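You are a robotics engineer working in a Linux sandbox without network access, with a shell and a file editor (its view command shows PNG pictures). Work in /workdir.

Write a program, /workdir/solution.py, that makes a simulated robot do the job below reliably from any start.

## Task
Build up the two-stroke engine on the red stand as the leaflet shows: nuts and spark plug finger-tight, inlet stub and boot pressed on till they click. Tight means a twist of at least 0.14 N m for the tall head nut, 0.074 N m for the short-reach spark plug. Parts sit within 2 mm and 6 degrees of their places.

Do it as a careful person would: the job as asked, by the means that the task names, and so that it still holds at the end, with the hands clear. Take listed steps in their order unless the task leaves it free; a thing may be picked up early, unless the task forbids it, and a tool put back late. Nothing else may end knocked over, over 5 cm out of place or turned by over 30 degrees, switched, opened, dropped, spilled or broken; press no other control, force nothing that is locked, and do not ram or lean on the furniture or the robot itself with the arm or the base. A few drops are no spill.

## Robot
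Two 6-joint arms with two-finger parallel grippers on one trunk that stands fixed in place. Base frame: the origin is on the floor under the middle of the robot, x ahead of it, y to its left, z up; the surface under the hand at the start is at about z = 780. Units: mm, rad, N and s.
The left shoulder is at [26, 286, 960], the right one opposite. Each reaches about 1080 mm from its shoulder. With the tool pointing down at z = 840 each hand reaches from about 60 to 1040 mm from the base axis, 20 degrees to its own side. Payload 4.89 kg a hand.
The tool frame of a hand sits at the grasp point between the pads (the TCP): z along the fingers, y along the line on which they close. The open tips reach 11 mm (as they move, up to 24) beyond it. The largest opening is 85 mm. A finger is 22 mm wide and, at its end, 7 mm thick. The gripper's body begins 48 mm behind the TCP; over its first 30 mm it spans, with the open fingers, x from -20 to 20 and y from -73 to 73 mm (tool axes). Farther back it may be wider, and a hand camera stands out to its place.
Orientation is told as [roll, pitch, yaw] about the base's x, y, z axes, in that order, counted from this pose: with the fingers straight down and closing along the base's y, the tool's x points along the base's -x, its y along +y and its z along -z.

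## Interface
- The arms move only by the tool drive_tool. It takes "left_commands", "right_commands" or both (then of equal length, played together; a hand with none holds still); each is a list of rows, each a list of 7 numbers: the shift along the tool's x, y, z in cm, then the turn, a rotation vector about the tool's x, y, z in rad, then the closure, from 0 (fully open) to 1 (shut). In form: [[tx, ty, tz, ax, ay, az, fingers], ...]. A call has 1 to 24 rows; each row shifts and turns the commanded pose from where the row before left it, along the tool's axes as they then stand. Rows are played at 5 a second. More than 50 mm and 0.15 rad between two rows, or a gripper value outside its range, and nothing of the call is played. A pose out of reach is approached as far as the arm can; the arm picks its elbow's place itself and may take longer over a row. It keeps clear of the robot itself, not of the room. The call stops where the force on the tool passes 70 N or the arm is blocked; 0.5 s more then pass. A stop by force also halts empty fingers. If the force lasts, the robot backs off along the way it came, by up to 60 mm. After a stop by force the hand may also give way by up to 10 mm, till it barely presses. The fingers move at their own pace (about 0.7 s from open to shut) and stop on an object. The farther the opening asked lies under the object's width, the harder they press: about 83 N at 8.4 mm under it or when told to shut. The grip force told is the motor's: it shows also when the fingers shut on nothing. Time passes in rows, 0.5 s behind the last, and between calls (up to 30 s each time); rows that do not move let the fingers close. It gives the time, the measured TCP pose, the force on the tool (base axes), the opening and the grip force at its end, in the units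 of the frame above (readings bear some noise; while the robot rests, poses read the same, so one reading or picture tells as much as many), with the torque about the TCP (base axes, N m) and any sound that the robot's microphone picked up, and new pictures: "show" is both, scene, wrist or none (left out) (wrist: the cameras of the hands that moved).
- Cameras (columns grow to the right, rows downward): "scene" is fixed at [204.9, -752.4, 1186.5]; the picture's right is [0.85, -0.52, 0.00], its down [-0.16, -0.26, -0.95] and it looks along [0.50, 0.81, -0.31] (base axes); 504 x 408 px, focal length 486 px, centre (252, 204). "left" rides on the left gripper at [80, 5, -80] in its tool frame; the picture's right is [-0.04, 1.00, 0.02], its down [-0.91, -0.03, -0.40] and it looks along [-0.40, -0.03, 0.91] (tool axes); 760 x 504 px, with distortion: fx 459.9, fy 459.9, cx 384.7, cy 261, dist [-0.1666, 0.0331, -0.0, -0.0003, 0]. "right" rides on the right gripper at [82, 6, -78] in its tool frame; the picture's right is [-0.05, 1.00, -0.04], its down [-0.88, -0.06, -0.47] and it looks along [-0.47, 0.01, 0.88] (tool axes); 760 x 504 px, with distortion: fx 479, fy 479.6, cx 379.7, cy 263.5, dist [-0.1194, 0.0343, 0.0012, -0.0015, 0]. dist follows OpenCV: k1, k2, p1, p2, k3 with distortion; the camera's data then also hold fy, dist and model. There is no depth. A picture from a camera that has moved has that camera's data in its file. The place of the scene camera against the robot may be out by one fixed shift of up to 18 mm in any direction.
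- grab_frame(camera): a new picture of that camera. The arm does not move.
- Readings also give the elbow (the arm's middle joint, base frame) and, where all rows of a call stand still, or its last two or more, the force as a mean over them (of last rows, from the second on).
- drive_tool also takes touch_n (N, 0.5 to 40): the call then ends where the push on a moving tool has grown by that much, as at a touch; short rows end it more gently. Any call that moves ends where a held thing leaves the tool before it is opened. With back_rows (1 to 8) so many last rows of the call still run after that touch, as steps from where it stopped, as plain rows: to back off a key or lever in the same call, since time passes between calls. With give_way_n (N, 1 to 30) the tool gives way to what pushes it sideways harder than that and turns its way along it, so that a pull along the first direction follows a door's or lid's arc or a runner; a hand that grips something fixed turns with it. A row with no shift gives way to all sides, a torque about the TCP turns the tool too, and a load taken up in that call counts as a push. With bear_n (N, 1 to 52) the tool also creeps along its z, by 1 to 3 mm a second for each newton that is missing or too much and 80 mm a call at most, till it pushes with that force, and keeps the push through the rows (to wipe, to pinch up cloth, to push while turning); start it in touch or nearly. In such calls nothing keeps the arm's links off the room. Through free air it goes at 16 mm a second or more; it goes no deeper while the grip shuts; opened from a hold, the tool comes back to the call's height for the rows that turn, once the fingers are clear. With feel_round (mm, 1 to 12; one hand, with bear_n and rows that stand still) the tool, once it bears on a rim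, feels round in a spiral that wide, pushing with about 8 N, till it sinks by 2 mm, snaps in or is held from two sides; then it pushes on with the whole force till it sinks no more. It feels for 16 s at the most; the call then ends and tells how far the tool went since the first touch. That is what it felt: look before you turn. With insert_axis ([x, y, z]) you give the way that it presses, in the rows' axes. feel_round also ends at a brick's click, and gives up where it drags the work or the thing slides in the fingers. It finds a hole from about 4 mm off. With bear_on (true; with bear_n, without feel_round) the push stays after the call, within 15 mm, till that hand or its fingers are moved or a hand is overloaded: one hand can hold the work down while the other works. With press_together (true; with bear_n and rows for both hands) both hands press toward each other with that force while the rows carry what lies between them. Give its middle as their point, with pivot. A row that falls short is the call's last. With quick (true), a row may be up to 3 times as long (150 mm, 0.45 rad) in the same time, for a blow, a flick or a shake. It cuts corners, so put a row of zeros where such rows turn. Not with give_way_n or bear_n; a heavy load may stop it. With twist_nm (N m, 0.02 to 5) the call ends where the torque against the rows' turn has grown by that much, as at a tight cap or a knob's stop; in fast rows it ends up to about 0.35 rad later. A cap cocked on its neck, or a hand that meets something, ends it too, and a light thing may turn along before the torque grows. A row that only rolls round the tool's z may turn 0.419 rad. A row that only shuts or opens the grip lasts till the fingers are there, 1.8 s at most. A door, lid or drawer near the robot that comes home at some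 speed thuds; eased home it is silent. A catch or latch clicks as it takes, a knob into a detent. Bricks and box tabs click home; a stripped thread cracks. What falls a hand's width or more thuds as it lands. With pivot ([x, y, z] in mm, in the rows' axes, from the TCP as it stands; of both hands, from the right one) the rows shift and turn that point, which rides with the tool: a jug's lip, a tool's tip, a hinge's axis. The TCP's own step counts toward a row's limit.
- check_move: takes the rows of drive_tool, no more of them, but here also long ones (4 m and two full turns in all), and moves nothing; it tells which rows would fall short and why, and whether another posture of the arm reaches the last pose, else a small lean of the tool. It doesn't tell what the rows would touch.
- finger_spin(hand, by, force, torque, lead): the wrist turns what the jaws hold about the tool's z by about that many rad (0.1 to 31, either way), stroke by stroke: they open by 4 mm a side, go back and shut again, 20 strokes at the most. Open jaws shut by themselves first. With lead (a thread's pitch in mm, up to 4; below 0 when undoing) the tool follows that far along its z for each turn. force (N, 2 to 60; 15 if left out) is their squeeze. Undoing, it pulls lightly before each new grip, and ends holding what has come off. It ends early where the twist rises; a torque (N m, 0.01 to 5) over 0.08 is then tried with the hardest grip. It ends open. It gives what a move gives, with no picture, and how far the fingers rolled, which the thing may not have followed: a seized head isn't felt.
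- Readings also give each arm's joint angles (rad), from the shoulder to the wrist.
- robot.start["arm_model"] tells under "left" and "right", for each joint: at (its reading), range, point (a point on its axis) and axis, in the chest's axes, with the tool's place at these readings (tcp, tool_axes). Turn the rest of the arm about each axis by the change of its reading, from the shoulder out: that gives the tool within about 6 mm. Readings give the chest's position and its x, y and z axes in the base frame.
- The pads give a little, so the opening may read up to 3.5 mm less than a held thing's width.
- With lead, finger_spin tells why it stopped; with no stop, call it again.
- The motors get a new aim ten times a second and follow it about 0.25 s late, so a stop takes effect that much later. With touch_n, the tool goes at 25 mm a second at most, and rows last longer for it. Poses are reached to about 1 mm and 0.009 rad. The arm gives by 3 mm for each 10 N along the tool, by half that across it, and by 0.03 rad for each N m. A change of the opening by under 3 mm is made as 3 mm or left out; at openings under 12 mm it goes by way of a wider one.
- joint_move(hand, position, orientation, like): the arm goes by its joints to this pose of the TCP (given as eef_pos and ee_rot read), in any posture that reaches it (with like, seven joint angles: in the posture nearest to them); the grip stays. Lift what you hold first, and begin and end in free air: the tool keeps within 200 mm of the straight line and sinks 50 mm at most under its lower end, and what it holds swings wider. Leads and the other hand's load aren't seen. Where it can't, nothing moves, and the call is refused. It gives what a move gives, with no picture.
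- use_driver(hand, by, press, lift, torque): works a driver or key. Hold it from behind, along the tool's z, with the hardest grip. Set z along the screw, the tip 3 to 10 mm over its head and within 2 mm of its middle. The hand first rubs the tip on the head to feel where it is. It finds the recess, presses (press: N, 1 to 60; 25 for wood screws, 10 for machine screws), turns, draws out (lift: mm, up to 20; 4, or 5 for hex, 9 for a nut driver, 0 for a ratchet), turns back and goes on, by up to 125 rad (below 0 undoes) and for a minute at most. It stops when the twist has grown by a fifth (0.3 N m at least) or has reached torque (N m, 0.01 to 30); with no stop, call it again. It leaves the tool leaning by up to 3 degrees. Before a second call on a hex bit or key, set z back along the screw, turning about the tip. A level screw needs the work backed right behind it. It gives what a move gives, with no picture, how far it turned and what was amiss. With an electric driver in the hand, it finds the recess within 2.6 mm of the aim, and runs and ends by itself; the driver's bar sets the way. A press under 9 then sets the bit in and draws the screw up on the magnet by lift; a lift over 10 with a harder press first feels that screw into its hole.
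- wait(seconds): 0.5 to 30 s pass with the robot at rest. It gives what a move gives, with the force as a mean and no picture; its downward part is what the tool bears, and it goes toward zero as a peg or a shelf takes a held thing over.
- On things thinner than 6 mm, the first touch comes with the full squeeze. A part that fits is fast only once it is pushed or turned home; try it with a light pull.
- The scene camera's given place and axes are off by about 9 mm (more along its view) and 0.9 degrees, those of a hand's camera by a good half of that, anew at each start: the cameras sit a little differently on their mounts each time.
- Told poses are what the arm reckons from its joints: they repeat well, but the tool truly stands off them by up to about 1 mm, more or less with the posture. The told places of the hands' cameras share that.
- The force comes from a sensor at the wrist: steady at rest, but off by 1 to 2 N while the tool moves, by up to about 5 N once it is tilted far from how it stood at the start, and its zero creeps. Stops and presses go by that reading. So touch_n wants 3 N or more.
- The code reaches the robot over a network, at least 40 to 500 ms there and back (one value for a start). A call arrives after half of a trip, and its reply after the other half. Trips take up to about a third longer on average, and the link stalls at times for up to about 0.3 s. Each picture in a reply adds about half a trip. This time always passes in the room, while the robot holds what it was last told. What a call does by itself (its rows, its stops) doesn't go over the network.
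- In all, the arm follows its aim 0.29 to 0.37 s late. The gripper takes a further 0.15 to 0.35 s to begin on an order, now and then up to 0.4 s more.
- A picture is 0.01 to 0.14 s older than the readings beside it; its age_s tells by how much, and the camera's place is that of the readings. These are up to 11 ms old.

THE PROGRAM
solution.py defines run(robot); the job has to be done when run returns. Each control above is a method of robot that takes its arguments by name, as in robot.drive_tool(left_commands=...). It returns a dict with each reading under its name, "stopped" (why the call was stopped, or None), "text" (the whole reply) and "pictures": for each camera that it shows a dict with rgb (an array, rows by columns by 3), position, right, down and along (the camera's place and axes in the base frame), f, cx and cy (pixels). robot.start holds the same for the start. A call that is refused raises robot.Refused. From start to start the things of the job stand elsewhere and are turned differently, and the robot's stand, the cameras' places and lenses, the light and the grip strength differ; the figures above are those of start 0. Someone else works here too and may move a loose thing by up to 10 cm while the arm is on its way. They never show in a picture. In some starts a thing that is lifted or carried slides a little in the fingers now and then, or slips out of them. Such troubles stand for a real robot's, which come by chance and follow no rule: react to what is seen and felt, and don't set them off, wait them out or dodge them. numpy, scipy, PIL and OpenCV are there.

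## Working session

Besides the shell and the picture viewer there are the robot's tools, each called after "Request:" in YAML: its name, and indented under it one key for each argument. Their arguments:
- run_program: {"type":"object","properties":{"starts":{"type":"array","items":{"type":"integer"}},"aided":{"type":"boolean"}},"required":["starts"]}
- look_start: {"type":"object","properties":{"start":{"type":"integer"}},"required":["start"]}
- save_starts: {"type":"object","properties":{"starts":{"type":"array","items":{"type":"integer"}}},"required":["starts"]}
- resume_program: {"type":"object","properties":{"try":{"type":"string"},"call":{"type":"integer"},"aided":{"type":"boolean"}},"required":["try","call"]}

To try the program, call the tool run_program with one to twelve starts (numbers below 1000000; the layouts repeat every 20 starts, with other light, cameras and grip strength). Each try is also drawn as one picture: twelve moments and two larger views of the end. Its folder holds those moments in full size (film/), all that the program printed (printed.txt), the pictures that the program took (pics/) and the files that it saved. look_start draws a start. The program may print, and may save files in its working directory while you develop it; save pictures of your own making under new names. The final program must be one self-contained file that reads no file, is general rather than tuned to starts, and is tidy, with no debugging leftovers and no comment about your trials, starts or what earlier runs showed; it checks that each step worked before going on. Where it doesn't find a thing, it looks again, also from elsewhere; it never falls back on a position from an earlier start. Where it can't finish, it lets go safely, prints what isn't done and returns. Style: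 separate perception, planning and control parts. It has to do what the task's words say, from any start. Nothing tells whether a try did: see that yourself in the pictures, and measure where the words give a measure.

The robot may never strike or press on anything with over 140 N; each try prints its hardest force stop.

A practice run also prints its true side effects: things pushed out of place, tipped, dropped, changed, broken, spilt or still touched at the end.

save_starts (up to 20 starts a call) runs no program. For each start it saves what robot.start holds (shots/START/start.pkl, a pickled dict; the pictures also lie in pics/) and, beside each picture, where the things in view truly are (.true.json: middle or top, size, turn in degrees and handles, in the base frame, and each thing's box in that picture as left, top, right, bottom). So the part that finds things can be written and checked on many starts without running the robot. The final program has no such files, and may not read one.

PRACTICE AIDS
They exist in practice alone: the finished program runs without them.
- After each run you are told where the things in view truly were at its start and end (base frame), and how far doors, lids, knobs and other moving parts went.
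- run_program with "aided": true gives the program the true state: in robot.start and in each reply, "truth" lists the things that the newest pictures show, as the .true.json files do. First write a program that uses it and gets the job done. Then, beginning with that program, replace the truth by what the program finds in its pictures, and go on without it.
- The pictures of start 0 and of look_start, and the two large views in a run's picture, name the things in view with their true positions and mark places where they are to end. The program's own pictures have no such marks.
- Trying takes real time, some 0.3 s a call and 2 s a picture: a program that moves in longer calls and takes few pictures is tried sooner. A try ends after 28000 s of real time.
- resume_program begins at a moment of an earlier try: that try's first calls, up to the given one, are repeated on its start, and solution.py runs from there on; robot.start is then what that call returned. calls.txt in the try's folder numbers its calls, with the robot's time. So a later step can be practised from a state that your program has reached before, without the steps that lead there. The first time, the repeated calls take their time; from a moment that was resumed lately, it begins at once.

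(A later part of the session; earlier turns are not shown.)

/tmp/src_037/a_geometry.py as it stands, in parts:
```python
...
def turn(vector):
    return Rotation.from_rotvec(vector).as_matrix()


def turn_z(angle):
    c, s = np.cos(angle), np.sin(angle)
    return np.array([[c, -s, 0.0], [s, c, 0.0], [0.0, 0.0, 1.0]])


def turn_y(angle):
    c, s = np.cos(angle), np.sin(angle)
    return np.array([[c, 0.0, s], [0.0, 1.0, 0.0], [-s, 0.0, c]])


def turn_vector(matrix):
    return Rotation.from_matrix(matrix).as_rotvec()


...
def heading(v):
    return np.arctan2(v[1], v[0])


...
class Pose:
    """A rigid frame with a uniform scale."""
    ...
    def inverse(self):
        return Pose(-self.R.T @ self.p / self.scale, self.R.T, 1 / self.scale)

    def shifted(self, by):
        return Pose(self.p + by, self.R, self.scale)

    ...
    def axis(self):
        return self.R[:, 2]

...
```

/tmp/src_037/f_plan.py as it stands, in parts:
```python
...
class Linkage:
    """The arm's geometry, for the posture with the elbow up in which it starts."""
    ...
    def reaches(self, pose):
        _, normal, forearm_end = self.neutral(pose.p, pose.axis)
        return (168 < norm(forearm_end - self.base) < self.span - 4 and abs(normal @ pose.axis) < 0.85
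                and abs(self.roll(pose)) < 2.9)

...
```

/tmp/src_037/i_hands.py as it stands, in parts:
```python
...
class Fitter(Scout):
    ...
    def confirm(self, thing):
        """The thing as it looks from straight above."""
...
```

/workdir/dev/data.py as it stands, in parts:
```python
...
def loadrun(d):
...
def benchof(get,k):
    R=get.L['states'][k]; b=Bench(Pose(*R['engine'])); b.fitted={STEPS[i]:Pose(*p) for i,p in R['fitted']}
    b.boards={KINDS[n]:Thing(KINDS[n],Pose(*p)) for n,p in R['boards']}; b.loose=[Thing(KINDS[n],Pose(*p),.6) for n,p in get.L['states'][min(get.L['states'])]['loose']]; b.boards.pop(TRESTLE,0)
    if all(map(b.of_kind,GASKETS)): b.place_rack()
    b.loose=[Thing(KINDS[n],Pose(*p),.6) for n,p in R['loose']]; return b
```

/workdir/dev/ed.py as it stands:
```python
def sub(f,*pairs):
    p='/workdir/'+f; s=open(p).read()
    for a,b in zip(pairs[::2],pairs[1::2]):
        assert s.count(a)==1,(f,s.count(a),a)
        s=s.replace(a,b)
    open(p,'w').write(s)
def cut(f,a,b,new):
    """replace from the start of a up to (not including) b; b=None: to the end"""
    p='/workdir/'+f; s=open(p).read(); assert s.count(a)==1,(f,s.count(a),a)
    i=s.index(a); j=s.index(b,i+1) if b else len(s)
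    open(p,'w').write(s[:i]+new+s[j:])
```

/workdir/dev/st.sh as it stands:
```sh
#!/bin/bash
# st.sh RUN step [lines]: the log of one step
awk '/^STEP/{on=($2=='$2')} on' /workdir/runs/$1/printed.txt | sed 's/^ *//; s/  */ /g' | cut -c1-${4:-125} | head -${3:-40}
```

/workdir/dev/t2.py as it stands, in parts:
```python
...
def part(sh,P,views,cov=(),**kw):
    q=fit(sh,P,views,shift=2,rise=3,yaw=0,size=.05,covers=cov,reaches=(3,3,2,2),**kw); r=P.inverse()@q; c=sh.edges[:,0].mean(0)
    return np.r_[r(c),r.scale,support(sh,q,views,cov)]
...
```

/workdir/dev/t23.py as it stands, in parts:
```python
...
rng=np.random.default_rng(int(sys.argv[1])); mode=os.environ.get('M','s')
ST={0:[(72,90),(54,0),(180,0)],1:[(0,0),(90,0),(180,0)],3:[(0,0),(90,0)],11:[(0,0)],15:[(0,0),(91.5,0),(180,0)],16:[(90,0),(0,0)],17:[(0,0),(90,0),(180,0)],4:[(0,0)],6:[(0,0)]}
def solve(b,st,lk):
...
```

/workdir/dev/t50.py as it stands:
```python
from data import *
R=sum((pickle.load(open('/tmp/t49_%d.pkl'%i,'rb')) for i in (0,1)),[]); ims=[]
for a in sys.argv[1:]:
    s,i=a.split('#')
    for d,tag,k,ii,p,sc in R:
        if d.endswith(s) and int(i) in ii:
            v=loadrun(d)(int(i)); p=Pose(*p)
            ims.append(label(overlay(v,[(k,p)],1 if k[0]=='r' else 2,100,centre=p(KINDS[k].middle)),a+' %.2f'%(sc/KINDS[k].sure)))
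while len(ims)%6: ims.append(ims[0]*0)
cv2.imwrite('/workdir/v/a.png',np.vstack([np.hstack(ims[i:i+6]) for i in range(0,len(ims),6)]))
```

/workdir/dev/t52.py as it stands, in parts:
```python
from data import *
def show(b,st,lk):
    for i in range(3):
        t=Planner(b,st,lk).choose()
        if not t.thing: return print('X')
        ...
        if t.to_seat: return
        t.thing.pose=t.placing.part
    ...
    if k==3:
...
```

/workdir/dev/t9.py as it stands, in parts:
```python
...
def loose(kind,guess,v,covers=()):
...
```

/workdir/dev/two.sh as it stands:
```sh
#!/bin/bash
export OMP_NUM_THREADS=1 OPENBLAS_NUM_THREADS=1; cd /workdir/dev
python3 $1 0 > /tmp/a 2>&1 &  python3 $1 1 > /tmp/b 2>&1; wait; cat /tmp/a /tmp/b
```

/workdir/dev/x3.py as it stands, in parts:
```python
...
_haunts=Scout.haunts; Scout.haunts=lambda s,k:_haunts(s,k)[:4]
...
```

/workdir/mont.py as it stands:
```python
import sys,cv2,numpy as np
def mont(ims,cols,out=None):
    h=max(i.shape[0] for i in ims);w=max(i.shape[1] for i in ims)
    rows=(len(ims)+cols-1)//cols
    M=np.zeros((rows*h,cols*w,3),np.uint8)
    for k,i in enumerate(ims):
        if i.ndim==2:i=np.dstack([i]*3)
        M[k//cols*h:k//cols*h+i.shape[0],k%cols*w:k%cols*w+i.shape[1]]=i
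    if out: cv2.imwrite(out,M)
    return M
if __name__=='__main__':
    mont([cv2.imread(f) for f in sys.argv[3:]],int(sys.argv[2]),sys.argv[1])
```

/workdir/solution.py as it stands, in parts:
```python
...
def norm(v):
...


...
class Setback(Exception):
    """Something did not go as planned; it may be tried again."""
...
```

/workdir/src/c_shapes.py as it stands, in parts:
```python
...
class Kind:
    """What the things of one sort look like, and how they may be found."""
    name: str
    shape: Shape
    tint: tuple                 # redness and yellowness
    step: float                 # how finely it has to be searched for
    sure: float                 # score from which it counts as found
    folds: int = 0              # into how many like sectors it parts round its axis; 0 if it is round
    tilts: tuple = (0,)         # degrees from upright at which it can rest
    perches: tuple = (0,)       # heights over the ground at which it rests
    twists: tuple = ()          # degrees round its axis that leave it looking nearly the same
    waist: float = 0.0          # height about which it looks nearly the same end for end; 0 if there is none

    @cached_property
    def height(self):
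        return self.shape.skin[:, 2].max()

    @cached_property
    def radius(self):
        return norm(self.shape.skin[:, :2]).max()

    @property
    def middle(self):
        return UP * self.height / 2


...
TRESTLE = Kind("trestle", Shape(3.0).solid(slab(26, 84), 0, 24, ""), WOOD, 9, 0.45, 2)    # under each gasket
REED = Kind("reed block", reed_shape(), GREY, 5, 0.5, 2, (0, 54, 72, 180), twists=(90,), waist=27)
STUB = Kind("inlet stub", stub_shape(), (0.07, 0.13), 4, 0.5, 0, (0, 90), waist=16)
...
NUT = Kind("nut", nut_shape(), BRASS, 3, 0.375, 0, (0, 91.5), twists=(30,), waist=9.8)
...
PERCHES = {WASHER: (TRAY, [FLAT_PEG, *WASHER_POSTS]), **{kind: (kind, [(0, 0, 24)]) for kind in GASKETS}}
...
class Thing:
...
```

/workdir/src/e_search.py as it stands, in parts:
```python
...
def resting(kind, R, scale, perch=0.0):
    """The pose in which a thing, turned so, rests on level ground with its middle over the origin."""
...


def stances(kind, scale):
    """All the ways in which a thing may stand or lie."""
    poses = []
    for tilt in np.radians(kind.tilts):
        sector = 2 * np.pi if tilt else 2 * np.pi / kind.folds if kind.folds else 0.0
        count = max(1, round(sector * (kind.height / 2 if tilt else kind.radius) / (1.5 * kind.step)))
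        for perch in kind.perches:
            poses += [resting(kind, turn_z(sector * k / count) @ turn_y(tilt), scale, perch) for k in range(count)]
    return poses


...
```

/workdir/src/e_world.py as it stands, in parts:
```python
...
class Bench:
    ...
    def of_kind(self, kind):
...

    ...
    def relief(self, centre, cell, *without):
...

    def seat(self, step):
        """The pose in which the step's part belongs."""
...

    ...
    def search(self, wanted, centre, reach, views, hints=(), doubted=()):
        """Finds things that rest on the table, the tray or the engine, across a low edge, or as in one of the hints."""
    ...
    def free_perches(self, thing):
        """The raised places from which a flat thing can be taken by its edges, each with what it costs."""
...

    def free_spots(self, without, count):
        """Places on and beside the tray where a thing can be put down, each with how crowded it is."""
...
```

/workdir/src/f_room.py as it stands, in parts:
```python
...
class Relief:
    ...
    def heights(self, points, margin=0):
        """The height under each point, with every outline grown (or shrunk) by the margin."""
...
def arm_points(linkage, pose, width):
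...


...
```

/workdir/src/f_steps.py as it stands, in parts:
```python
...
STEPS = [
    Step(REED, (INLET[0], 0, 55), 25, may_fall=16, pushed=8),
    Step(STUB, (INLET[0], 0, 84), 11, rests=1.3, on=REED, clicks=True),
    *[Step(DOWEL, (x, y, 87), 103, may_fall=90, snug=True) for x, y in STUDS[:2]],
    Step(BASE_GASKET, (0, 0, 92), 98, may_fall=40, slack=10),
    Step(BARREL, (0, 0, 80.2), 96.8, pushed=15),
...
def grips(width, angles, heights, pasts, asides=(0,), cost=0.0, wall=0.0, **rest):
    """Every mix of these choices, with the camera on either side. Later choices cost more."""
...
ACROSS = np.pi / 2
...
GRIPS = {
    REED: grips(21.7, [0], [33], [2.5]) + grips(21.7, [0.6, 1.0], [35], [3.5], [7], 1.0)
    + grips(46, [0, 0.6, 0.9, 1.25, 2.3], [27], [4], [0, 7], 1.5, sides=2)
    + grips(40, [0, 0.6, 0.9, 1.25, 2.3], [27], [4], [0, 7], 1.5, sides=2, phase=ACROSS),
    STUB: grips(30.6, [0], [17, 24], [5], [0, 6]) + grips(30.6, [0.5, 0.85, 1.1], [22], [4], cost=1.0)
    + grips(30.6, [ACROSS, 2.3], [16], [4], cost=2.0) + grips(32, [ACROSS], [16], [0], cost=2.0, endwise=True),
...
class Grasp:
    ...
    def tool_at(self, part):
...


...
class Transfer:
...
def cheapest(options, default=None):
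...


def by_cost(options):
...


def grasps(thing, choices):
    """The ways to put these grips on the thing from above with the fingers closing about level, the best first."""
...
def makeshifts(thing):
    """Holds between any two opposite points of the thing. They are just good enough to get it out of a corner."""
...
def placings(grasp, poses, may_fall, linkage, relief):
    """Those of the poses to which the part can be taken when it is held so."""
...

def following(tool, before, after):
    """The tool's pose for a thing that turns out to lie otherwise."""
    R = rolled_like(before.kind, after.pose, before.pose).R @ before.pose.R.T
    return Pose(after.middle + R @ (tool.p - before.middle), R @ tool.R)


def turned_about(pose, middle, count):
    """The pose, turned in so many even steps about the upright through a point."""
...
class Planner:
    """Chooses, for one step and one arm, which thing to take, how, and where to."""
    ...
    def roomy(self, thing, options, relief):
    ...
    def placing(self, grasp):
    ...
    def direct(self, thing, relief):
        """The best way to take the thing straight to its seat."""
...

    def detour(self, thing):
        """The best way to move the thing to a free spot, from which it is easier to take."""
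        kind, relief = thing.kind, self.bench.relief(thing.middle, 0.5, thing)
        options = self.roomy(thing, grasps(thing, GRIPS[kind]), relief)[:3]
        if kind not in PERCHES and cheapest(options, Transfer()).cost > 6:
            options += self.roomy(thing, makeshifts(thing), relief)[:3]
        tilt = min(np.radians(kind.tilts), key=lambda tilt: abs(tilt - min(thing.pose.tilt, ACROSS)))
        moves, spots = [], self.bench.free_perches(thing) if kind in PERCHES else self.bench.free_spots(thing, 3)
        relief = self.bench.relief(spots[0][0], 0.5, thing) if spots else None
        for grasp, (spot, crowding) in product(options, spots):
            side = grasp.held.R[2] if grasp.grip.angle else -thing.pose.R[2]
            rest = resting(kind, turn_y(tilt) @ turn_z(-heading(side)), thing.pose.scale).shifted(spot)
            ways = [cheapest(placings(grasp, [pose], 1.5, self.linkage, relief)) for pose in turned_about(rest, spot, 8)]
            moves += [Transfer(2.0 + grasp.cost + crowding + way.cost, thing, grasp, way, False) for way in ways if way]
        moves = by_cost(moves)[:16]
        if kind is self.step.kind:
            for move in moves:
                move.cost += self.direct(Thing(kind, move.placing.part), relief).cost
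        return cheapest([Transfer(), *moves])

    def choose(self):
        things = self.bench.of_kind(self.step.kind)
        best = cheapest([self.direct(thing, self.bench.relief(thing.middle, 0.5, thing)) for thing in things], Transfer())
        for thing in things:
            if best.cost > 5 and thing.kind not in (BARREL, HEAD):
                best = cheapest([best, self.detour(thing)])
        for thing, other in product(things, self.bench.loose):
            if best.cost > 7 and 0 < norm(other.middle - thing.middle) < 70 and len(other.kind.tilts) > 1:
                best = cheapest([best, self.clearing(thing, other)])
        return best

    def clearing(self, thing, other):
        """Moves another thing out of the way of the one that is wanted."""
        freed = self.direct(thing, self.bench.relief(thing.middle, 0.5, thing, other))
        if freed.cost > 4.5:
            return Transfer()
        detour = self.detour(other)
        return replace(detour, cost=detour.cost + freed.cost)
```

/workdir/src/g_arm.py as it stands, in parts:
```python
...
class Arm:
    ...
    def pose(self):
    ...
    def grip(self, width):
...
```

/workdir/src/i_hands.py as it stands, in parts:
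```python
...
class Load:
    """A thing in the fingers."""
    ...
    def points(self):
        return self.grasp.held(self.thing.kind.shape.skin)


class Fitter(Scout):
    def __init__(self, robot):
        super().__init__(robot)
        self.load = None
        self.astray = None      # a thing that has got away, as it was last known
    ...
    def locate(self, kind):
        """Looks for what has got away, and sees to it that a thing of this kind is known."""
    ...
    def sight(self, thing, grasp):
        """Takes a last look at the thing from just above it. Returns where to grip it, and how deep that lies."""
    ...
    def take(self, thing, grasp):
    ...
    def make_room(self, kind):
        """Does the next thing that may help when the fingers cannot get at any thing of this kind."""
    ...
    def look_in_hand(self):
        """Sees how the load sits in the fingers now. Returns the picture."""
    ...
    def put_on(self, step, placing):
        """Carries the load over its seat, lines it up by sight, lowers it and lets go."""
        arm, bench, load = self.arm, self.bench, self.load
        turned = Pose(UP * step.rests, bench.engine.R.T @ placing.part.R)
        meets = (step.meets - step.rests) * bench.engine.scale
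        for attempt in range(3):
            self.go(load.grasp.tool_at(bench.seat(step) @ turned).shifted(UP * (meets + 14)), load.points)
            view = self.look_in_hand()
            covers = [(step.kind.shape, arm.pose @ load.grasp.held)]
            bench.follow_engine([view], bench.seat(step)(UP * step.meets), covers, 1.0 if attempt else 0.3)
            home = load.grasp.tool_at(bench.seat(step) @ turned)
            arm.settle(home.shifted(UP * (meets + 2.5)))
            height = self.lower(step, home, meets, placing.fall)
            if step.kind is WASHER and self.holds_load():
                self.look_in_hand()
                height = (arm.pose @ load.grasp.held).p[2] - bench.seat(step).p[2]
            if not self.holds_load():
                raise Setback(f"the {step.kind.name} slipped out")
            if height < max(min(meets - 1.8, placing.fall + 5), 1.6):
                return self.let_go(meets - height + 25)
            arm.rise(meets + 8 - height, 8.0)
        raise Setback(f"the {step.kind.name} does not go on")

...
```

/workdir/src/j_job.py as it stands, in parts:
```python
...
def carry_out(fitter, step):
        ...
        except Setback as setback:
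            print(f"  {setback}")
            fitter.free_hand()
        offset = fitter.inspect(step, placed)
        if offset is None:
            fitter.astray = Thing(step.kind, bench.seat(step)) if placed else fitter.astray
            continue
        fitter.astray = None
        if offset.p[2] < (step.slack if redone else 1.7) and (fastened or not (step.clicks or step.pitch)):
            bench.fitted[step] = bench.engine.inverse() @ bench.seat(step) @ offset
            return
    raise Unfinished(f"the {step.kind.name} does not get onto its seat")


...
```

```bash
cd /workdir/dev; cat > t53.py <<'E'
from data import *
G=loadrun('038_start230'); b=benchof(G,0); st=STEPS[0]
lk=Linkage(G.L['states'][0]['model']['right'],np.array([0,0,960.]))
t=b.of_kind(REED)[0]; b.loose.remove(t); t=b.search({REED:1},t.middle,24,[G(i) for i in (72,73,74)],[t.pose])[0]; b.loose.append(t)
print(t.middle,np.degrees(t.pose.tilt),t.pose.R.round(2).tolist(),b.engine.inverse()(t.middle))
P=Planner(b,st,lk); rel=b.relief(t.middle,.5,t)
rows=[]
for g in list(grasps(t,GRIPS[REED]))+list(makeshifts(t)):
    tool=g.tool_at(t.pose); pts=arm_points(lk,tool,min(g.width+4,85)); r=rel.heights(pts,0.5)-pts[:,2]; i=r.argmax()
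    if lk.reaches(tool): rows.append((r.max(),'a%.2f w%.0f s%.0f c%.1f'%(g.grip.angle,g.grip.width,g.grip.aside,g.cost),tool.axis.round(2),tool.R[:,1].round(2),tool.inverse()(pts[i]).round()))
for r in sorted(rows,key=lambda r:r[0])[:8]: print('%.1f'%r[0],*r[1:])
print([round(g.cost,1) for g in P.roomy(t,makeshifts(t),rel)], P.choose().cost)
E
python3 t53.py; python3 t50.py 227#21 227#22 230#72 230#73 230#74 229#26
```

```text
[640.93 -91.88 800.14] 129.40409041293853 [[-0.15, -0.97, 0.19], [-0.62, 0.24, 0.75], [-0.77, -0.0, -0.63]] [137.59  10.15  21.57]
-16.7 a0.00 w51 s7 c6.9 [-0.  0. -1.] [0.86 0.51 0.  ] [-6. 36. 19.]
-16.7 a0.00 w51 s-7 c6.9 [-0.  0. -1.] [-0.86 -0.51  0.  ] [ -9. -28.  19.]
-16.0 a0.00 w46 s0 c5.3 [-0.  0. -1.] [-0.97  0.24 -0.  ] [-9. 26. 20.]
-14.4 a2.30 w46 s0 c3.6 [ 0.01  0.04 -1.  ] [-0.97  0.24 -0.  ] [ 9. 34. 20.]
-13.5 a0.00 w51 s0 c6.3 [-0.22  0.37 -0.9 ] [-0.86 -0.51  0.  ] [  9. -32.  19.]
-13.5 a0.00 w51 s0 c6.3 [-0.22  0.37 -0.9 ] [0.86 0.51 0.  ] [-9. 32. 19.]
-12.4 a0.00 w46 s0 c5.8 [ 0.11  0.42 -0.9 ] [ 0.97 -0.24  0.  ] [-11.  30.   9.]
-12.4 a0.00 w46 s0 c5.8 [ 0.11  0.42 -0.9 ] [-0.97  0.24 -0.  ] [ 11. -30.   9.]
[np.float64(5.4), np.float64(5.9), np.float64(6.0), np.float64(6.4), np.float64(6.4), np.float64(6.7), np.float64(6.8), np.float64(6.8), np.float64(6.9), np.float64(6.9), np.float64(7.0), np.float64(7.0), np.float64(7.2), np.float64(7.2), np.float64(7.3), np.float64(7.3), np.float64(7.3), np.float64(7.4), np.float64(7.7), np.float64(9.0), np.float64(9.4), np.float64(9.5), np.float64(10.0), np.float64(10.1), np.float64(26.7)] 13.023033526437844
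```

View /workdir/v/a.png

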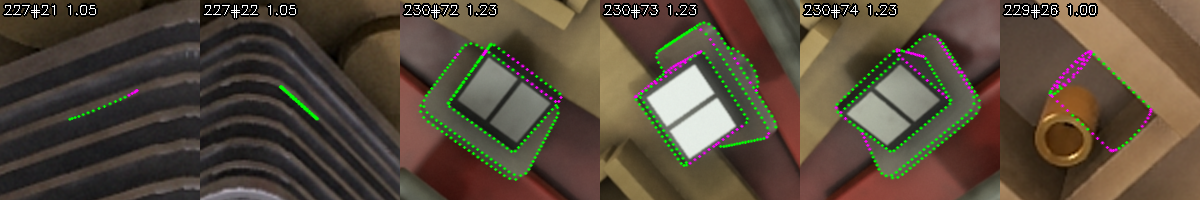

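```bash
cd /workdir; python3 - <<'E'
import sys; sys.path.insert(0,'dev')
from ed import *
sub('src/c_shapes.py','''    perches: tuple = (0,)  ''','''    sides: tuple = (0, 0)       # for each of these, degrees round its axis to the side that is then down
    perches: tuple = (0,)  ''','(0, 54, 72, 180), twists=(90,), waist=27)','(0, 54, 72, 130, 138, 180), (0, 0, 90, 0, 90, 0),\n            twists=(90,), waist=27)')
sub('src/e_search.py','''    for tilt in np.radians(kind.tilts):
        sector = 2 * np.pi if tilt else''','''    for tilt, side in np.radians(list(zip(kind.tilts, kind.sides))):
        sector = 2 * np.pi if 0 < tilt < np.pi else''','''        for perch in kind.perches:
            poses += [resting(kind, turn_z(sector * k / count) @ turn_y(tilt), scale, perch) for k in range(count)]''','''        for perch, k in product(kind.perches, range(count)):
            poses.append(resting(kind, turn_z(sector * k / count) @ turn_y(tilt) @ turn_z(-side), scale, perch))''')
cut('src/f_steps.py','        tilt = min(np.radians(kind.tilts), key=lambda tilt: abs(tilt - min(thing','    def choose(self):','''        moves, spots = [], self.bench.free_perches(thing) if kind in PERCHES else self.bench.free_spots(thing, 3)
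        relief = self.bench.relief(spots[0][0], 0.5, thing) if spots else None
        for grasp, (spot, crowding) in product(options, spots):
            rests = [pose for rest in rests_for(thing, grasp) for pose in turned_about(rest.shifted(spot), spot, 8)]
            ways = [cheapest(placings(grasp, [pose], 1.5, self.linkage, relief)) for pose in rests]
            moves += [Transfer(2.0 + grasp.cost + crowding + way.cost, thing, grasp, way, False) for way in ways if way]
        moves = sorted(moves, key=lambda move: move.cost + 20 * max(0.0, move.placing.part.tilt - 1.7))[:16]
        for move in moves if kind is self.step.kind else ():
            righted = move.placing.part.tilt < thing.pose.tilt - 0.5    # that helps, even if it takes a further detour
            move.cost += min(self.direct(Thing(kind, move.placing.part), relief).cost, 20 if righted else np.inf)
        return cheapest([Transfer(), *moves])

''')
sub('src/f_steps.py','def following(','''def rests_for(thing, grasp):
    """The poses, each over the origin, in which the thing may be set down when it is held so."""
    kind = thing.kind
    if kind.folds:
        turns = [turn_y(tilt) @ turn_z(2 * np.pi * k / kind.folds - side)
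                 for tilt, side in np.radians(list(zip(kind.tilts, kind.sides))) for k in range(kind.folds if tilt else 1)]
    else:
        tilt = min(np.radians(kind.tilts), key=lambda tilt: abs(tilt - min(thing.pose.tilt, ACROSS)))
        turns = [turn_y(tilt) @ turn_z(-heading(grasp.held.R[2] if grasp.grip.angle else -thing.pose.R[2]))]
    if kind is REED:
        del turns[0]            # it stands upright only in its nest
    return [resting(kind, R, thing.pose.scale) for R in turns if R[2] @ grasp.held.R[2] < -0.2]


def following(''','grips(46, [0, 0.6, 0.9, 1.25, 2.3], [27]','grips(46, [0, 0.6, 0.9, 1.25, 1.75, 2.3, 2.7], [27]','grips(40, [0, 0.6, 0.9, 1.25, 2.3], [27]','grips(40, [0, 0.6, 0.9, 1.25, 1.75, 2.3, 2.7], [27]')
E
cd dev; python3 t52.py | sed 's/np.float64//g; s/, sides.*scraping=False//' | cut -c1-220 | tail -n +5; sed -i 's/ST={0:\[(72,90),(54,0),(180,0)\]/ST={0:[(72,90),(54,0),(130,0),(138,90),(180,0)]/' t23.py; time ./two.sh t23.py | sed 's/ t[0-9]* / /g'
```

```text
037_start230 True
X
038_start230 True
X
3 reed b 72:7 54:1 130:d1 138:d6 180:dd1 | 3 inlet  0:0 90:2 180:d2 | 3 dowel 0:0 90:6 | 3 washer 0:s1.0d1 | 3 nut 0:0 91:1 180:d1 | 3 spark  90:2 0:0 | 3 boot 0:0 90:0 180:d0 | 3 base g 0:s1.2d1 | 3 head g 0:os1.0d0 | 
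8 reed b 72:5 54:1 130:d1 138:d5 180:dd1 | 8 inlet  0:0 90:2 180:d2 | 8 dowel 0:0 90:6 | 8 washer 0:s1.2d1 | 8 nut 0:0 91:1 180:d1 | 8 spark  90:0 0:0 | 8 boot 0:0 90:0 180:d0 | 8 base g 0:s1.2d2 | 8 head g 0:s1.2d0 | 
141 reed b 72:6 54:1 130:d1 138:d6 180:dd1 | 141 inlet  0:0 90:2 180:d2 | 141 dowel 0:1 90:5 | 141 washer 0:s1.0d1 | 141 nut 0:0 91:1 180:d1 | 141 spark  90:0 0:0 | 141 boot 0:0 90:0 180:d0 | 141 base g 0:s1.0d1 | 141 head g 0:s1.0d2 | 
12 reed b 72:8 54:oX 130:doX 138:d7 180:ddoX | 12 inlet  0:0 90:5 180:d2 | 12 dowel 0:4 90:8 | 12 washer 0:s1.0d1 | 12 nut 0:0 91:1 180:d1 | 12 spark  90:0 0:0 | 12 boot 0:1 90:0 180:d0 | 12 base g 0:s1.0d1 | 12 head g 0:s1.0d1 | 
6 reed b 72:d1 54:1 130:d1 138:d5 180:dd1 | 6 inlet  0:0 90:2 180:d2 | 6 dowel 0:1 90:4 | 6 washer 0:s1.2d1 | 6 nut 0:0 91:1 180:d1 | 6 spark  90:0 0:0 | 6 boot 0:0 90:0 180:d0 | 6 base g 0:s1.0d1 | 6 head g 0:oX | 
10 reed b 72:5 54:1 130:d1 138:d5 180:dd1 | 10 inlet  0:0 90:2 180:d2 | 10 dowel 0:0 90:5 | 10 washer 0:s1.2d1 | 10 nut 0:0 91:1 180:d1 | 10 spark  90:0 0:0 | 10 boot 0:0 90:0 180:d0 | 10 base g 0:s1.0d2 | 10 head g 0:s1.0d0 | 
144 reed b 72:5 54:1 130:d1 138:oX 180:dd1 | 144 inlet  0:0 90:2 180:d2 | 144 dowel 0:0 90:7 | 144 washer 0:s1.2d1 | 144 nut 0:0 91:1 180:d1 | 144 spark  90:0 0:0 | 144 boot 0:0 90:0 180:d0 | 144 base g 0:s1.0d2 | 144 head g 0:s1.2d0 | 
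117 reed b 72:5 54:1 130:d1 138:oX 180:dd1 | 117 inlet  0:0 90:2 180:d2 | 117 dowel 0:3 90:10 | 117 washer 0:s1.2d1 | 117 nut 0:0 91:1 180:d1 | 117 spark  90:0 0:0 | 117 boot 0:0 90:0 180:d0 | 117 base g 0:oX | 117 head g 0:s1.0d2 | 
real	2m14.065s
user	4m11.775s
sys	0m3.333s
```

```bash
cd /workdir; python3 - <<'E'
import sys; sys.path.insert(0,'dev')
from ed import *
cut('src/f_steps.py','        moves = sorted(moves, key=lambda move: move.cost + 20','    def choose(self):','''        return by_cost(moves), relief

    def detour(self, thing, twice=True):
        """The best way to move the thing to a free spot, from which it is easier to take to its seat."""
        def costed(moves, then):
            return [replace(move, cost=move.cost + then(Thing(thing.kind, move.placing.part)).cost) for move in moves]

        moves, relief = self.moves(thing)
        righted, head_down = ([move for move in moves if (move.placing.part.tilt > 1.7) == down] for down in (False, True))
        best = cheapest([Transfer(), *costed(righted[:16], lambda moved: self.direct(moved, relief))])
        if twice and best.cost > 12:
            best = cheapest([best, *costed(head_down[:8], lambda moved: self.detour(moved, False))])
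        return best

''')
sub('src/f_steps.py','''    def detour(self, thing):
        """The best way to move the thing to a free spot, from which it is easier to take."""''','''    def moves(self, thing):
        """The ways to take the thing to a free spot, the best first, and the relief round those spots."""''',
'detour = self.detour(other)\n        return replace(detour, cost=detour.cost + freed.cost)','move = cheapest(self.moves(other)[0], Transfer())\n        return replace(move, cost=move.cost + freed.cost)')
E
cd dev; time python3 t52.py | sed 's/np.float64//g; s/, sides.*scraping=False//' | cut -c1-220 | tail -n +5;  ./two.sh t23.py | sed 's/ t[0-9]* / /g' | cut -d'|' -f1,2,5,7
```

```text
037_start230 True
False 13.6 4.1 Grip(width=46, angle=2.3, height=27, past=4, aside=0, cost=4.0) [-0.   -0.03 -1.  ] 130.0
False 7.2 4.0 Grip(width=46, angle=1.75, height=27, past=4, aside=7, cost=4.0) [-0.5  -0.   -0.87] 54.0
True 1.1 1.0 Grip(width=21.7, angle=0.6, height=35, past=3.5, aside=7, cost=1.0) [-0.34 -0.   -0.94] 8.537736462515939e-07
038_start230 True
False 13.6 4.1 Grip(width=46, angle=2.3, height=27, past=4, aside=0, cost=4.0) [-0.   -0.02 -1.  ] 130.0
False 7.2 4.0 Grip(width=46, angle=1.75, height=27, past=4, aside=7, cost=4.0) [-0.5   0.   -0.87] 54.0
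True 1.1 1.0 Grip(width=21.7, angle=0.6, height=35, past=3.5, aside=7, cost=1.0) [-0.34 -0.   -0.94] 1.2074182697257333e-06
3 reed b 72:7 54:1 130:d1 138:d6 180:dd1 | 3 inlet  0:0 90:2 180:d2 | 3 nut 0:0 91:1 180:d1 | 3 boot 0:0 90:0 180:d0 
8 reed b 72:5 54:1 130:d1 138:d5 180:dd5 | 8 inlet  0:0 90:2 180:d2 | 8 nut 0:0 91:1 180:d1 | 8 boot 0:0 90:0 180:d0 
141 reed b 72:6 54:1 130:d1 138:d6 180:dd1 | 141 inlet  0:0 90:2 180:d2 | 141 nut 0:0 91:1 180:d1 | 141 boot 0:0 90:0 180:d0 
12 reed b 72:8 54:oX 130:oX 138:d7 180:oX | 12 inlet  0:0 90:5 180:d2 | 12 nut 0:0 91:1 180:d1 | 12 boot 0:1 90:0 180:d0 
6 reed b 72:d1 54:1 130:d1 138:d5 180:oX | 6 inlet  0:0 90:2 180:d2 | 6 nut 0:0 91:1 180:d1 | 6 boot 0:0 90:0 180:d0 
10 reed b 72:5 54:1 130:d1 138:d5 180:oX | 10 inlet  0:0 90:2 180:d2 | 10 nut 0:0 91:1 180:d1 | 10 boot 0:0 90:0 180:d0 
144 reed b 72:5 54:1 130:d1 138:dd5 180:dd1 | 144 inlet  0:0 90:2 180:d2 | 144 nut 0:0 91:1 180:d1 | 144 boot 0:0 90:0 180:d0 
117 reed b 72:5 54:1 130:d1 138:dd5 180:dd5 | 117 inlet  0:0 90:2 180:d2 | 117 nut 0:0 91:1 180:d1 | 117 boot 0:0 90:0 180:d0 
real	0m27.098s
user	0m26.870s
sys	0m0.432s
```

```bash
cd /workdir; python3 - <<'E'
import sys; sys.path.insert(0,'dev')
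from ed import *
cut('src/f_steps.py','''    if kind.folds:
        turns = [''','''    else:
        tilt = min(np.radians''','''    if kind is REED:            # it lies in several ways, and stands upright only in its nest
        lying = np.radians(list(zip(kind.tilts, kind.sides))[1:-1])
        turns = [turn_y(tilt) @ turn_z(half - side) for tilt, side in lying for half in (0, np.pi)]
''')
sub('src/f_steps.py','''    if kind is REED:
        del turns[0]            # it stands upright only in its nest
''','')
E
for d in runs/037_start2{21,22,26,27,28,29,32,33,36,39}; do echo -n "${d: -3} "; awk '/^STEP/{s=$2} /^    seat #/{gsub(/[\[\]]/," "); l=$6} /: on$/{printf "%s:%.1f ",s,l}' $d/printed.txt; echo; done; dev/st.sh 037_start239 13 200 | grep -v 'tw0.12\|^follow' | cut -c1-100 | head -42
```

```text
221 0:0.8 1:0.1 2:0.4 3:0.2 4:0.3 5:0.5 6:0.2 7:-0.3 8:-1.0 9:0.0 10:-0.3 11:0.0 12:-0.0 13:-0.3 14:-0.3 15:-0.5 16:0.4 17:-0.8 
222 0:0.6 1:0.2 2:0.2 3:-0.1 4:0.3 5:1.1 6:0.4 7:0.6 8:-0.3 9:1.2 10:-0.4 11:-0.2 12:-0.9 13:-0.1 14:0.1 15:-0.1 16:-0.5 17:-0.2 
226 0:0.4 1:0.6 2:1.5 3:1.1 4:-1.1 5:-1.0 6:-0.9 7:-2.3 8:-0.3 9:-0.2 10:-0.1 11:-0.5 12:-0.1 13:0.4 14:0.1 15:0.4 16:0.2 17:-0.4 
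227 0:0.7 1:0.2 2:0.9 3:0.3 4:0.3 5:0.5 6:0.2 7:0.3 8:0.7 9:0.3 10:0.4 11:-0.2 12:0.0 13:-0.3 14:-0.5 15:-0.6 16:0.4 17:-0.2 
228 0:0.2 1:0.6 2:-0.1 3:0.6 4:1.0 5:1.1 6:1.0 7:0.8 8:1.2 9:0.5 10:-0.8 11:1.4 12:-0.1 13:0.4 14:-0.4 15:-0.3 16:-0.7 17:-0.8 
229 0:0.1 1:0.4 2:0.6 3:-0.0 4:-0.1 5:1.1 6:0.3 7:0.7 8:-0.4 9:-0.8 10:-0.9 11:0.2 12:-0.1 13:-0.4 14:-0.3 15:-0.1 16:-0.1 17:-0.5 
232 0:0.3 1:0.1 2:-0.3 3:1.0 4:1.0 5:0.7 6:0.5 7:0.7 8:-0.4 9:0.0 10:-0.1 11:0.1 12:-0.2 13:-0.0 14:-0.1 15:-0.3 16:0.1 17:-0.4 
233 0:0.4 1:0.4 2:1.1 3:-0.4 4:-0.1 5:0.2 6:0.0 7:-0.1 8:-0.2 9:0.0 10:0.1 11:-0.2 12:-0.4 13:-0.1 14:-0.1 15:-0.4 16:0.9 17:-0.3 
236 0:0.6 1:-0.2 2:1.3 3:-0.1 4:-0.6 5:-0.9 6:-1.0 7:-0.9 8:-0.8 9:-0.5 10:0.4 11:-1.2 12:-0.2 13:-0.8 14:-0.4 15:-0.5 16:-0.8 17:-0.5 
239 0:0.5 1:0.4 2:0.9 3:0.2 4:0.6 5:0.5 6:0.3 7:0.6 8:1.6 9:-1.2 10:-0.6 11:-0.8 12:0.1 13:-0.2 14:0.3 15:-0.8 16:-0.6 17:-0.5 
STEP 13 nut t 988 call 479 real 2289
plan seat [ 641. -404. 800.] 0.6/0.6 a1.07 h10 p1.5 s0 open 8.0 fall 0.0
again #91 0.59 [-3.9 0.65 -0.02] 179 deg
the nut has moved
plan seat [ 783. -436. 800.] 1.1/0.8 a-1.07 h10 p1.5 s0 open 8.0 fall 0.0
again #92 0.64 [-1.32 -3.49 0. ] 29 deg
1007 to4 d[ -0.5 0.2 -16.1] F[-1. 1. 2.4] Tz-0.08 w21.6/0 
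hand #93 0.66 [-0.04 -0.23 0.01] [2.4 0.2 4.3] w13.9/39
hand #94 0.63 [-0.11 -0.37 0.07] [-0. -0. -0.] w13.9/39
1027 to4.5 d[-0.4 0.4 -4.9] F[-0.2 3.6 0.3] Tz-0.41 w13.9/39 STOP 
1029 be8 d[-0.1 0. -0.2] F[-0.2 4.1 7.5] Tz-0.47 w13.9/39 
1046 be8,fe3.5 d[-0.5 -0.4 0.2] F[-5.1 -5.7 4.4] Tz-0.45 w13.9/38 
lower aim [ 0.45 -0.33] left 2.7 meets 4.5 fall 0.2
hand #95 0.55 [ 0.09 0.04 -0.05] [-0. -0. -0.] w13.7/38
1057 to4.5 d[-0.8 0.2 -3.2] F[-0.7 3.1 -1.2] Tz-0.40 w13.9/39 STOP 
1059 be8 d[-0.2 -0.1 -2. ] F[-1.5 4.7 7. ] Tz-0.42 w13.9/38 
1060 to4.5 d[-0.1 0. 0.1] F[-0.6 3.7 -0.4] Tz-0.44 w13.9/39 STOP 
1062 be8 d[-0.1 -0.2 -0.1] F[0.2 3.7 8.2] Tz-0.41 w13.9/38 
1068 be8,fe3.5 d[0. 0.7 0.2] F[-1.7 2.7 -1. ] Tz-0.40 w13.9/39 it sank and bears again, or is held f
lower aim [ 0.37 -0.81] left 2.7 meets 4.5 fall 0.2
hand #96 0.60 [ 0.14 -0.17 -0.08] [-0. -0. -0.] w13.9/39
1078 to4.5 d[-0.4 -0.9 -4.2] F[-2.5 1.3 -1. ] Tz-0.52 w13.9/39 STOP 
1080 be8 d[-0.1 -0.1 -0.1] F[-1.6 1.3 7.1] Tz-0.49 w13.9/38 
1084 be8,fe3.5 d[ 0.3 -0.2 0.1] F[-0.1 4.3 0.8] Tz-0.35 w13.9/39 it sank and bears again, or is held
lower aim [-0.31 0.29] left 2.7 meets 4.5 fall 0.2
the nut does not go on
1102 to4 d[ 0.6 -1. -23.3] F[-0.7 0.9 0.8] Tz-0.07 w13.9/39 STOP 
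seat #98 0.11 [-0.27 -0.98 -1.2 ] y-2.6 t0.0
plan seat [ 782. -439. 800.] 1.1/0.8 a-1.07 h10 p1.5 s0 open 8.0 fall 0.0
again #99 0.67 [ 0.4 0.34 -0. ] 3 deg
1125 to4 d[ 0.2 -0.4 -14. ] F[-0.2 1.7 0.2] Tz-0.11 w22.1/0 
1126 to4 d[ 0.2 -0.2 -0.5] F[0. 1.1 1.1] Tz-0.07 w22.1/0 
hand #100 0.58 [-0.1 0.33 0.06] [-0. -0. -0.] w13.7/34
hand #101 0.58 [ 0.06 -0.43 -0.04] [-0. -0. -0.] w13.7/34
1146 to4.5 d[-0.7 -0.9 -4.5] F[-2.1 -0.1 1.2] Tz-0.32 w13.7/33 STOP 
1148 be8 d[-0.1 0.1 -0.1] F[-1.2 -0.2 7.2] Tz-0.37 w13.7/33 
1154 be8,fe3.5 d[0. 0.2 0. ] F[-0.3 2.4 2.2] Tz-0.30 w13.7/33 it sank and bears again, or is held fr
lower aim [ 0.48 -0.15] left 2.6 meets 4.5 fall 0.0
1167 to6 d[ 0.3 1.1 -14.7] F[-0.6 0. -0.1] Tz-0.02 w20.4/0 
tighten True 0.105 
seat #103 0.61 [-0.06 -0.57 -0.2 ] y6.6 t0.3
nut: on
```

```bash
cd /workdir; dev/st.sh 037_start222 15 200 | grep -v '^follow' | cut -c1-100 | sed -n 8,26p; echo; dev/st.sh 037_start236 2 200 | grep -v '^follow' | cut -c1-100 | head -36; cat dev/x3.py | head -50
```

```text
again #116 0.67 [-0.09 0.13 0. ] 0 deg
1409 to4 d[ -1. 0.3 -15.6] F[ 0.2 0. -0.6] Tz0.02 w23.6/0 
hand #117 0.61 [-0.17 0.26 0.1 ] [-0. 0. -0.] w14.8/52
hand #118 0.58 [-4.98 -0.02 2.6 ] [-0.1 2.4 -0.1] w12.8/49
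1426 to4.5 d[ 0.2 0.2 -7.7] F[-2.1 -0.8 2.5] Tz-0.25 w12.8/50 
lower aim [ 0.63 -0.19] left -1.2 meets 4.9 fall 0.0
1428 heard: thud
1439 to6 d[ 0.1 0.1 -14.7] F[-0.3 0.3 0.6] Tz0.01 w22.0/0 
the nut is not on its thread
seat #120 0.11 [ 0.67 -0.2 -1.59] y2.9 t0.1
search nu45
plan DETOUR nut [390. 69. 793.] 6.2/3.1 a1.57 h10 p1.5 s0 open 8.0 fall 0.0
again #125 0.59 [ 1.23 -1.41 -0.01] 1 deg
1488 to4 d[ 0.4 0.1 -8.6] F[-0.3 0.6 1.5] Tz0.00 w23.2/0 STOP 
1490 to4 d[-0.1 0.1 -0.1] F[-0.7 0.1 0. ] Tz0.01 w23.2/0 STOP 
1491 to4 d[ 0.1 -0.2 0. ] F[-0.5 0.4 0.5] Tz0.01 w23.2/0 STOP 
the fingers don't get down to the nut
search bo60 sp47 nu39
the fingers cannot get at the nut

STEP 2 dowel t 260 call 107 real 732
plan seat [ 690. -125. 800.] 0.4/0.0 a0.50 h10.5 p2.5 s4 open 8.0 fall 0.0
again #36 0.75 [-0.78 0.65 0. ] 0 deg
268 to4 d[-0.3 0.3 -7.4] F[-0.5 -1.2 0.8] Tz0.03 w18.0/0 STOP 
270 to4 d[ 0. -0.2 -0.3] F[-0.2 -0.7 0.9] Tz0.02 w18.0/0 STOP 
271 to4 d[ 0.2 -0.2 -0.1] F[ 0.2 -0.7 1.1] Tz0.03 w18.0/0 STOP 
the fingers don't get down to the dowel
search bo76 do78 wa85 wa85 wa84 wa84 sp51 nu49 nu47 do59 nu46 nu45
plan seat [ 689. -124. 800.] 1.5/1.0 a0.50 h10.5 p2.5 s7 open 8.0 fall 0.0
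again #41 0.63 [-0.44 -0.11 0. ] 0 deg
330 to4 d[ -0.2 0.3 -11.4] F[0.2 0.7 0.4] Tz0.06 w18.0/0 
hand #42 0.78 [-0.28 0.29 0.15] [ 0. -0. -0.] w10.0/56
hand #43 0.74 [-0.07 -0.13 0.04] [-0. -0. 0.] w10.0/56
347 to4.5 d[-0.3 -0.1 -8. ] F[ 0. -0.7 0.4] Tz0.04 w10.0/55 
351 to4.5 d[ 0.6 0. -66. ] F[ 0.3 -1. -0.2] Tz0.00 w10.0/55 STOP 
352 be8 d[ 0. 0.1 -14.9] F[-1.4 -3.2 0.6] Tz-0.02 w10.0/55 
354 to4.5 d[ 0.3 -0.1 -14.7] F[ 0. -1.8 0.5] Tz0.04 w10.0/55 STOP 
356 be8 d[-0.1 0. -0.1] F[-1.6 -5.3 8.1] Tz0.03 w10.0/55 
373 be8,fe3.5 d[-2.7 -3.7 -2.8] F[-6.1 -5.6 8.2] Tz-0.04 w10.0/55 
374 to4.5 d[0. 0. 0.] F[-7. -6.6 10.1] Tz-0.03 w10.0/55 
lower aim [-0.09 0.08] left 0.8 meets 105.2 fall 0.0
386 to6 d[ -1.2 0.4 -14. ] F[-1.3 -1.5 0.2] Tz0.03 w16.8/1 
389 be14 d[0. 0.2 0. ] F[ -5.7 -10.1 13.3] Tz0.01 w10.0/55 
392 to6 d[ 2.2 3.2 -4.2] F[-3.5 -5.2 0.8] Tz0.03 w18.0/3 STOP 
the fingers don't get round the dowel
seat #45 0.72 [-0.19 -0.08 1.32] y-2.3 t0.1
dowel: on

# experiment: forced drops; the nuts are put on but not run down
STOP_AT=99
PDROP=(.25,.25,.3,.3,.5,.25,.5,.3,.35,.35,.35,.35,.3,.3,.3,.3,.5,.5)
def true(n): print('    TRUE',[(t['name'][:4],t['centre'],t['foot_top_z']) for t in STATE.get('truth') or [] if t['name'].startswith(n)])
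DROP={}
_drv=Arm.drive
def drive(a,rows,**k):
    f=STATE['f']; st=STATE.get('step')
    if f.load and not k and len(rows)>8 and DROP.get(st) and max(norm(np.array(rows)[:,:3]))>1.2:
        n=int(DROP.pop(st)*len(rows)); rows=[list(r) for r in rows[:n+3]]
        for r in rows[n:]: r[6]=max(0,1-(f.load.grasp.width+5)/85)
        _drv(a,rows); _drv(a,a.still(4)); print('  FORCED DROP',f.load.thing.kind.name,a.pose.p.round(),'engine',f.bench.engine.inverse()(a.pose.p).round()); a.emptied=True
        return 'the held thing left the tool'
    return _drv(a,rows,**k)
Arm.drive=drive
_co=carry_out
TN={REED:'reed',STUB:'rubb',DOWEL:'holl',BASE_GASKET:'gree',BARREL:'finn',HEAD_GASKET:'copp',HEAD:'cyli',WASHER:'head w',NUT:'tall',PLUG:'shor',BOOT:'spar'}
def carry_out(f,st):
    try: _co(f,st)
    except Unfinished as e:
        if 'dev stop' in str(e) or st.kind in (BARREL,HEAD,PLUG): true(TN[st.kind]); raise
        print('  GIVEN UP',e); true(TN[st.kind]); f.free_hand(); f.astray=None
_haunts=Scout.haunts; Scout.haunts=lambda s,k:_haunts(s,k)[:4]
_screw=Fitter.screw_home; Fitter.screw_home=lambda f,st,h:None if st.kind is NUT else _screw(f,st,h)
_insp=Scout.inspect
def inspect(f,st,e):
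    o=_insp(f,st,e)
    return replace(o,p=at_height(o.p,0)) if o is not None and st.kind is NUT else o
Scout.inspect=inspect
_main=_run
def _run(robot):
    rng=np.random.default_rng(int(sum(robot.start["left_eef_pos"])*10))
    for k,p in enumerate(PDROP):
        if rng.random()<p: DROP[k]=rng.uniform(.15,.9)
    return _main(robot)
```

```bash
cd /workdir; grep -h -B1 '^    hand #' runs/03[57]*/printed.txt | grep '^    hand' | sed 's/[][]/ /g' | awk '{d=sqrt($4*$4+$5*$5+$6*$6); n++; if(d>1.6) printf "%.1f(%s,%s) ",d,$3,$NF} END{print n}'; python3 - <<'E'
import sys; sys.path.insert(0,'dev')
from ed import *
sub('src/i_hands.py','''            view = self.look_in_hand()
            covers =''','''            view = self.look_in_hand()
            if (step.pitch or step.snug) and load.slid > 2.5:   # one picture does not place it well enough for so close a fit
                raise Setback(f"the {step.kind.name} has slid in the fingers")
            covers =''','''        return self.grasp.held(self.thing.kind.shape.skin)
''','''        return self.grasp.held(self.thing.kind.shape.skin)

    @property
    def slid(self):
        """How far it has moved along the pads."""
        return norm((self.grasp.held(self.thing.kind.middle) - self.origin.inverse()(self.thing.middle))[::2])
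''')
sub('src/j_job.py','''        if offset.p[2] < (step.slack if redone else 1.7) and (fastened or not (step.clicks or step.pitch)):''','''        needs_fastening = step.clicks or step.pitch or (step.snug and not redone)
        if offset.p[2] < (step.slack if redone else 1.7) and (fastened or not needs_fastening):''')
sub('dev/x3.py','PDROP=(.25,.25,.3,.3,.5,.25,.5,.3,.35,.35,.35,.35,.3,.3,.3,.3,.5,.5)','PDROP=(.5,.4,.4,.4,.25,.12,.25,.15,.2,.2,.2,.2,.35,.35,.35,.35,.5,.5)','[:4]','[:5]')
E
./mk.sh dev/x2.py dev/x3.py; python3 -m pyflakes solution.py 2>/dev/null | head
```

```text
1.6(0.80,w79.2/24) 2.2(0.47,w24.0/36) 1.8(0.50,w24.0/36) 5.3(0.29,w15.6/6) 3.1(0.24,w70.8/4) 3.7(0.25,w70.8/4) 2.3(0.62,w14.0/78) 2.2(0.51,w10.0/95) 4.2(0.32,w14.9/31) 1.7(0.82,w72.3/2) 2.4(0.65,w23.6/35) 2.7(0.56,w26.8/82) 6.6(0.49,w23.6/48) 5.6(0.48,w23.3/41) 11.1(0.25,w14.5/12) 5.6(0.58,w12.8/49) 2.0(0.57,w13.2/45) 6.0(0.03,w12.7/47) 2.4(0.59,w9.5/52) 6.5(0.57,w12.2/35) 4.2(0.48,w21.2/40) 4.4(0.26,w14.0/4) 2.8(0.32,w14.0/4) 877
Traceback (most recent call last):
  File "<stdin>", line 17, in <module>
  File "/workdir/dev/ed.py", line 4, in sub
    assert s.count(a)==1,(f,s.count(a),a)
           ^^^^^^^^^^^^^
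AssertionError: ('dev/x3.py', 2, '[:4]')
```

```bash
cd /workdir; python3 - <<'E'
import sys; sys.path.insert(0,'dev')
from ed import *
sub('dev/x3.py','PDROP=(.25,.25,.3,.3,.5,.25,.5,.3,.35,.35,.35,.35,.3,.3,.3,.3,.5,.5)','PDROP=(.5,.4,.4,.4,.25,.12,.25,.15,.2,.2,.2,.2,.35,.35,.35,.35,.5,.5)','_haunts(s,k)[:4]','_haunts(s,k)[:5]')
E
./mk.sh dev/x2.py dev/x3.py; grep -c "slid" src/i_hands.py; grep -n "needs_fastening" src/j_job.py | head -1
cd dev; cat > t54.py <<'E'
# dry run of the new control code with a fake robot that replays the nearest logged picture
from data import *
G=loadrun('038_start230'); S=G.L['states'][0]
class FakeArm(Arm):
    def __init__(s,side):
        s.side=side; s.linkage=Linkage(S['model'][side],np.array([0,0,960.])); v=G(20); s._p=v.tool if side=='right' else s.linkage.parked; s.camera=v.tool.inverse()@v.pose; s.focal=v.focal[0]
        s.asked_width=85; s.emptied=s.clicked=False
    pose=property(lambda s:s._p); width=property(lambda s:s.asked_width); squeeze=0
    def reading(s,n): return np.zeros(3)
    def drive(s,rows,**k):
        for r in np.array(rows,float): s._p=s._p@Pose(r[:3]*10,turn(r[3:6]))
    def picture(s): return G(int(np.argmin([norm(e['tool'][0]-s._p.p)+100*norm(turn_vector(e['tool'][1].T@s._p.R)) for e in G.L['log']])))
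Arm_=Arm; Arm=lambda r,s:FakeArm(s)
f=Fitter(None); f.bench=b=benchof(G,0); f.arm=f.arms['right']
t=b.of_kind(NUT)[-1]; print(t.middle,f.confirm(t),t.middle,len(b.of_kind(NUT)))
b.loose.remove(t); f.astray=t; f.locate(NUT); print([x.middle for x in b.of_kind(NUT)],len(b.doubted))
tr=Planner(b,STEPS[0],f.arm.linkage).choose()
try: print(f.sight(tr.thing,tr.grasp)[1],f.arm.pose.p)
except Moved as e: print(e)
for i in range(2): f.make_room(REED); print(len(f.checked),b.tray_slid,len(b.loose))
g=tr.grasp; print(Load(tr.thing,g,g.tool_at(tr.thing.pose),0,0).slid)
E
time python3 t54.py
```

```text
12
65:        needs_fastening = step.clicks or step.pitch or (step.snug and not redone)Traceback (most recent call last):
  File "/workdir/dev/t54.py", line 14, in <module>
    f=Fitter(None); f.bench=b=benchof(G,0); f.arm=f.arms['right']
  File "/workdir/src/i_hands.py", line 35, in __init__
    super().__init__(robot)
    ~~~~~~~~~~~~~~~~^^^^^^^
  File "/workdir/src/h_looks.py", line 24, in __init__
    self.arms = {side: Arm(robot, side) for side in ("left", "right")}
                       ~~~^^^^^^^^^^^^^
  File "/workdir/src/g_arm.py", line 13, in __init__
    self.linkage = Linkage(robot.start["arm_model"][side], robot.start["chest position"])
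                           ^^^^^^^^^^^
AttributeError: 'NoneType' object has no attribute 'start'

real	0m0.689s
user	0m0.746s
sys	0m0.061s
```

```bash
cd /workdir/dev; sed -i 's/^Arm_=Arm; Arm=lambda r,s:FakeArm(s)/import data; data.Arm=lambda r,s:FakeArm(s)/' t54.py; time python3 t54.py
```

```text
[ 543.78 -177.51  794.32] True [ 543.96 -176.73  794.18] 4
[array([517.59, -91.54, 793.93]), array([ 586.01, -215.74,  793.88]), array([ 615.6 , -216.93,  793.9 ])] 2
21.1487641612747 [641.79 -86.84 848.03]
1 False 13
1 True 3
8.20207644424556e-14
real	1m33.331s
user	1m42.320s
sys	0m0.500s
```

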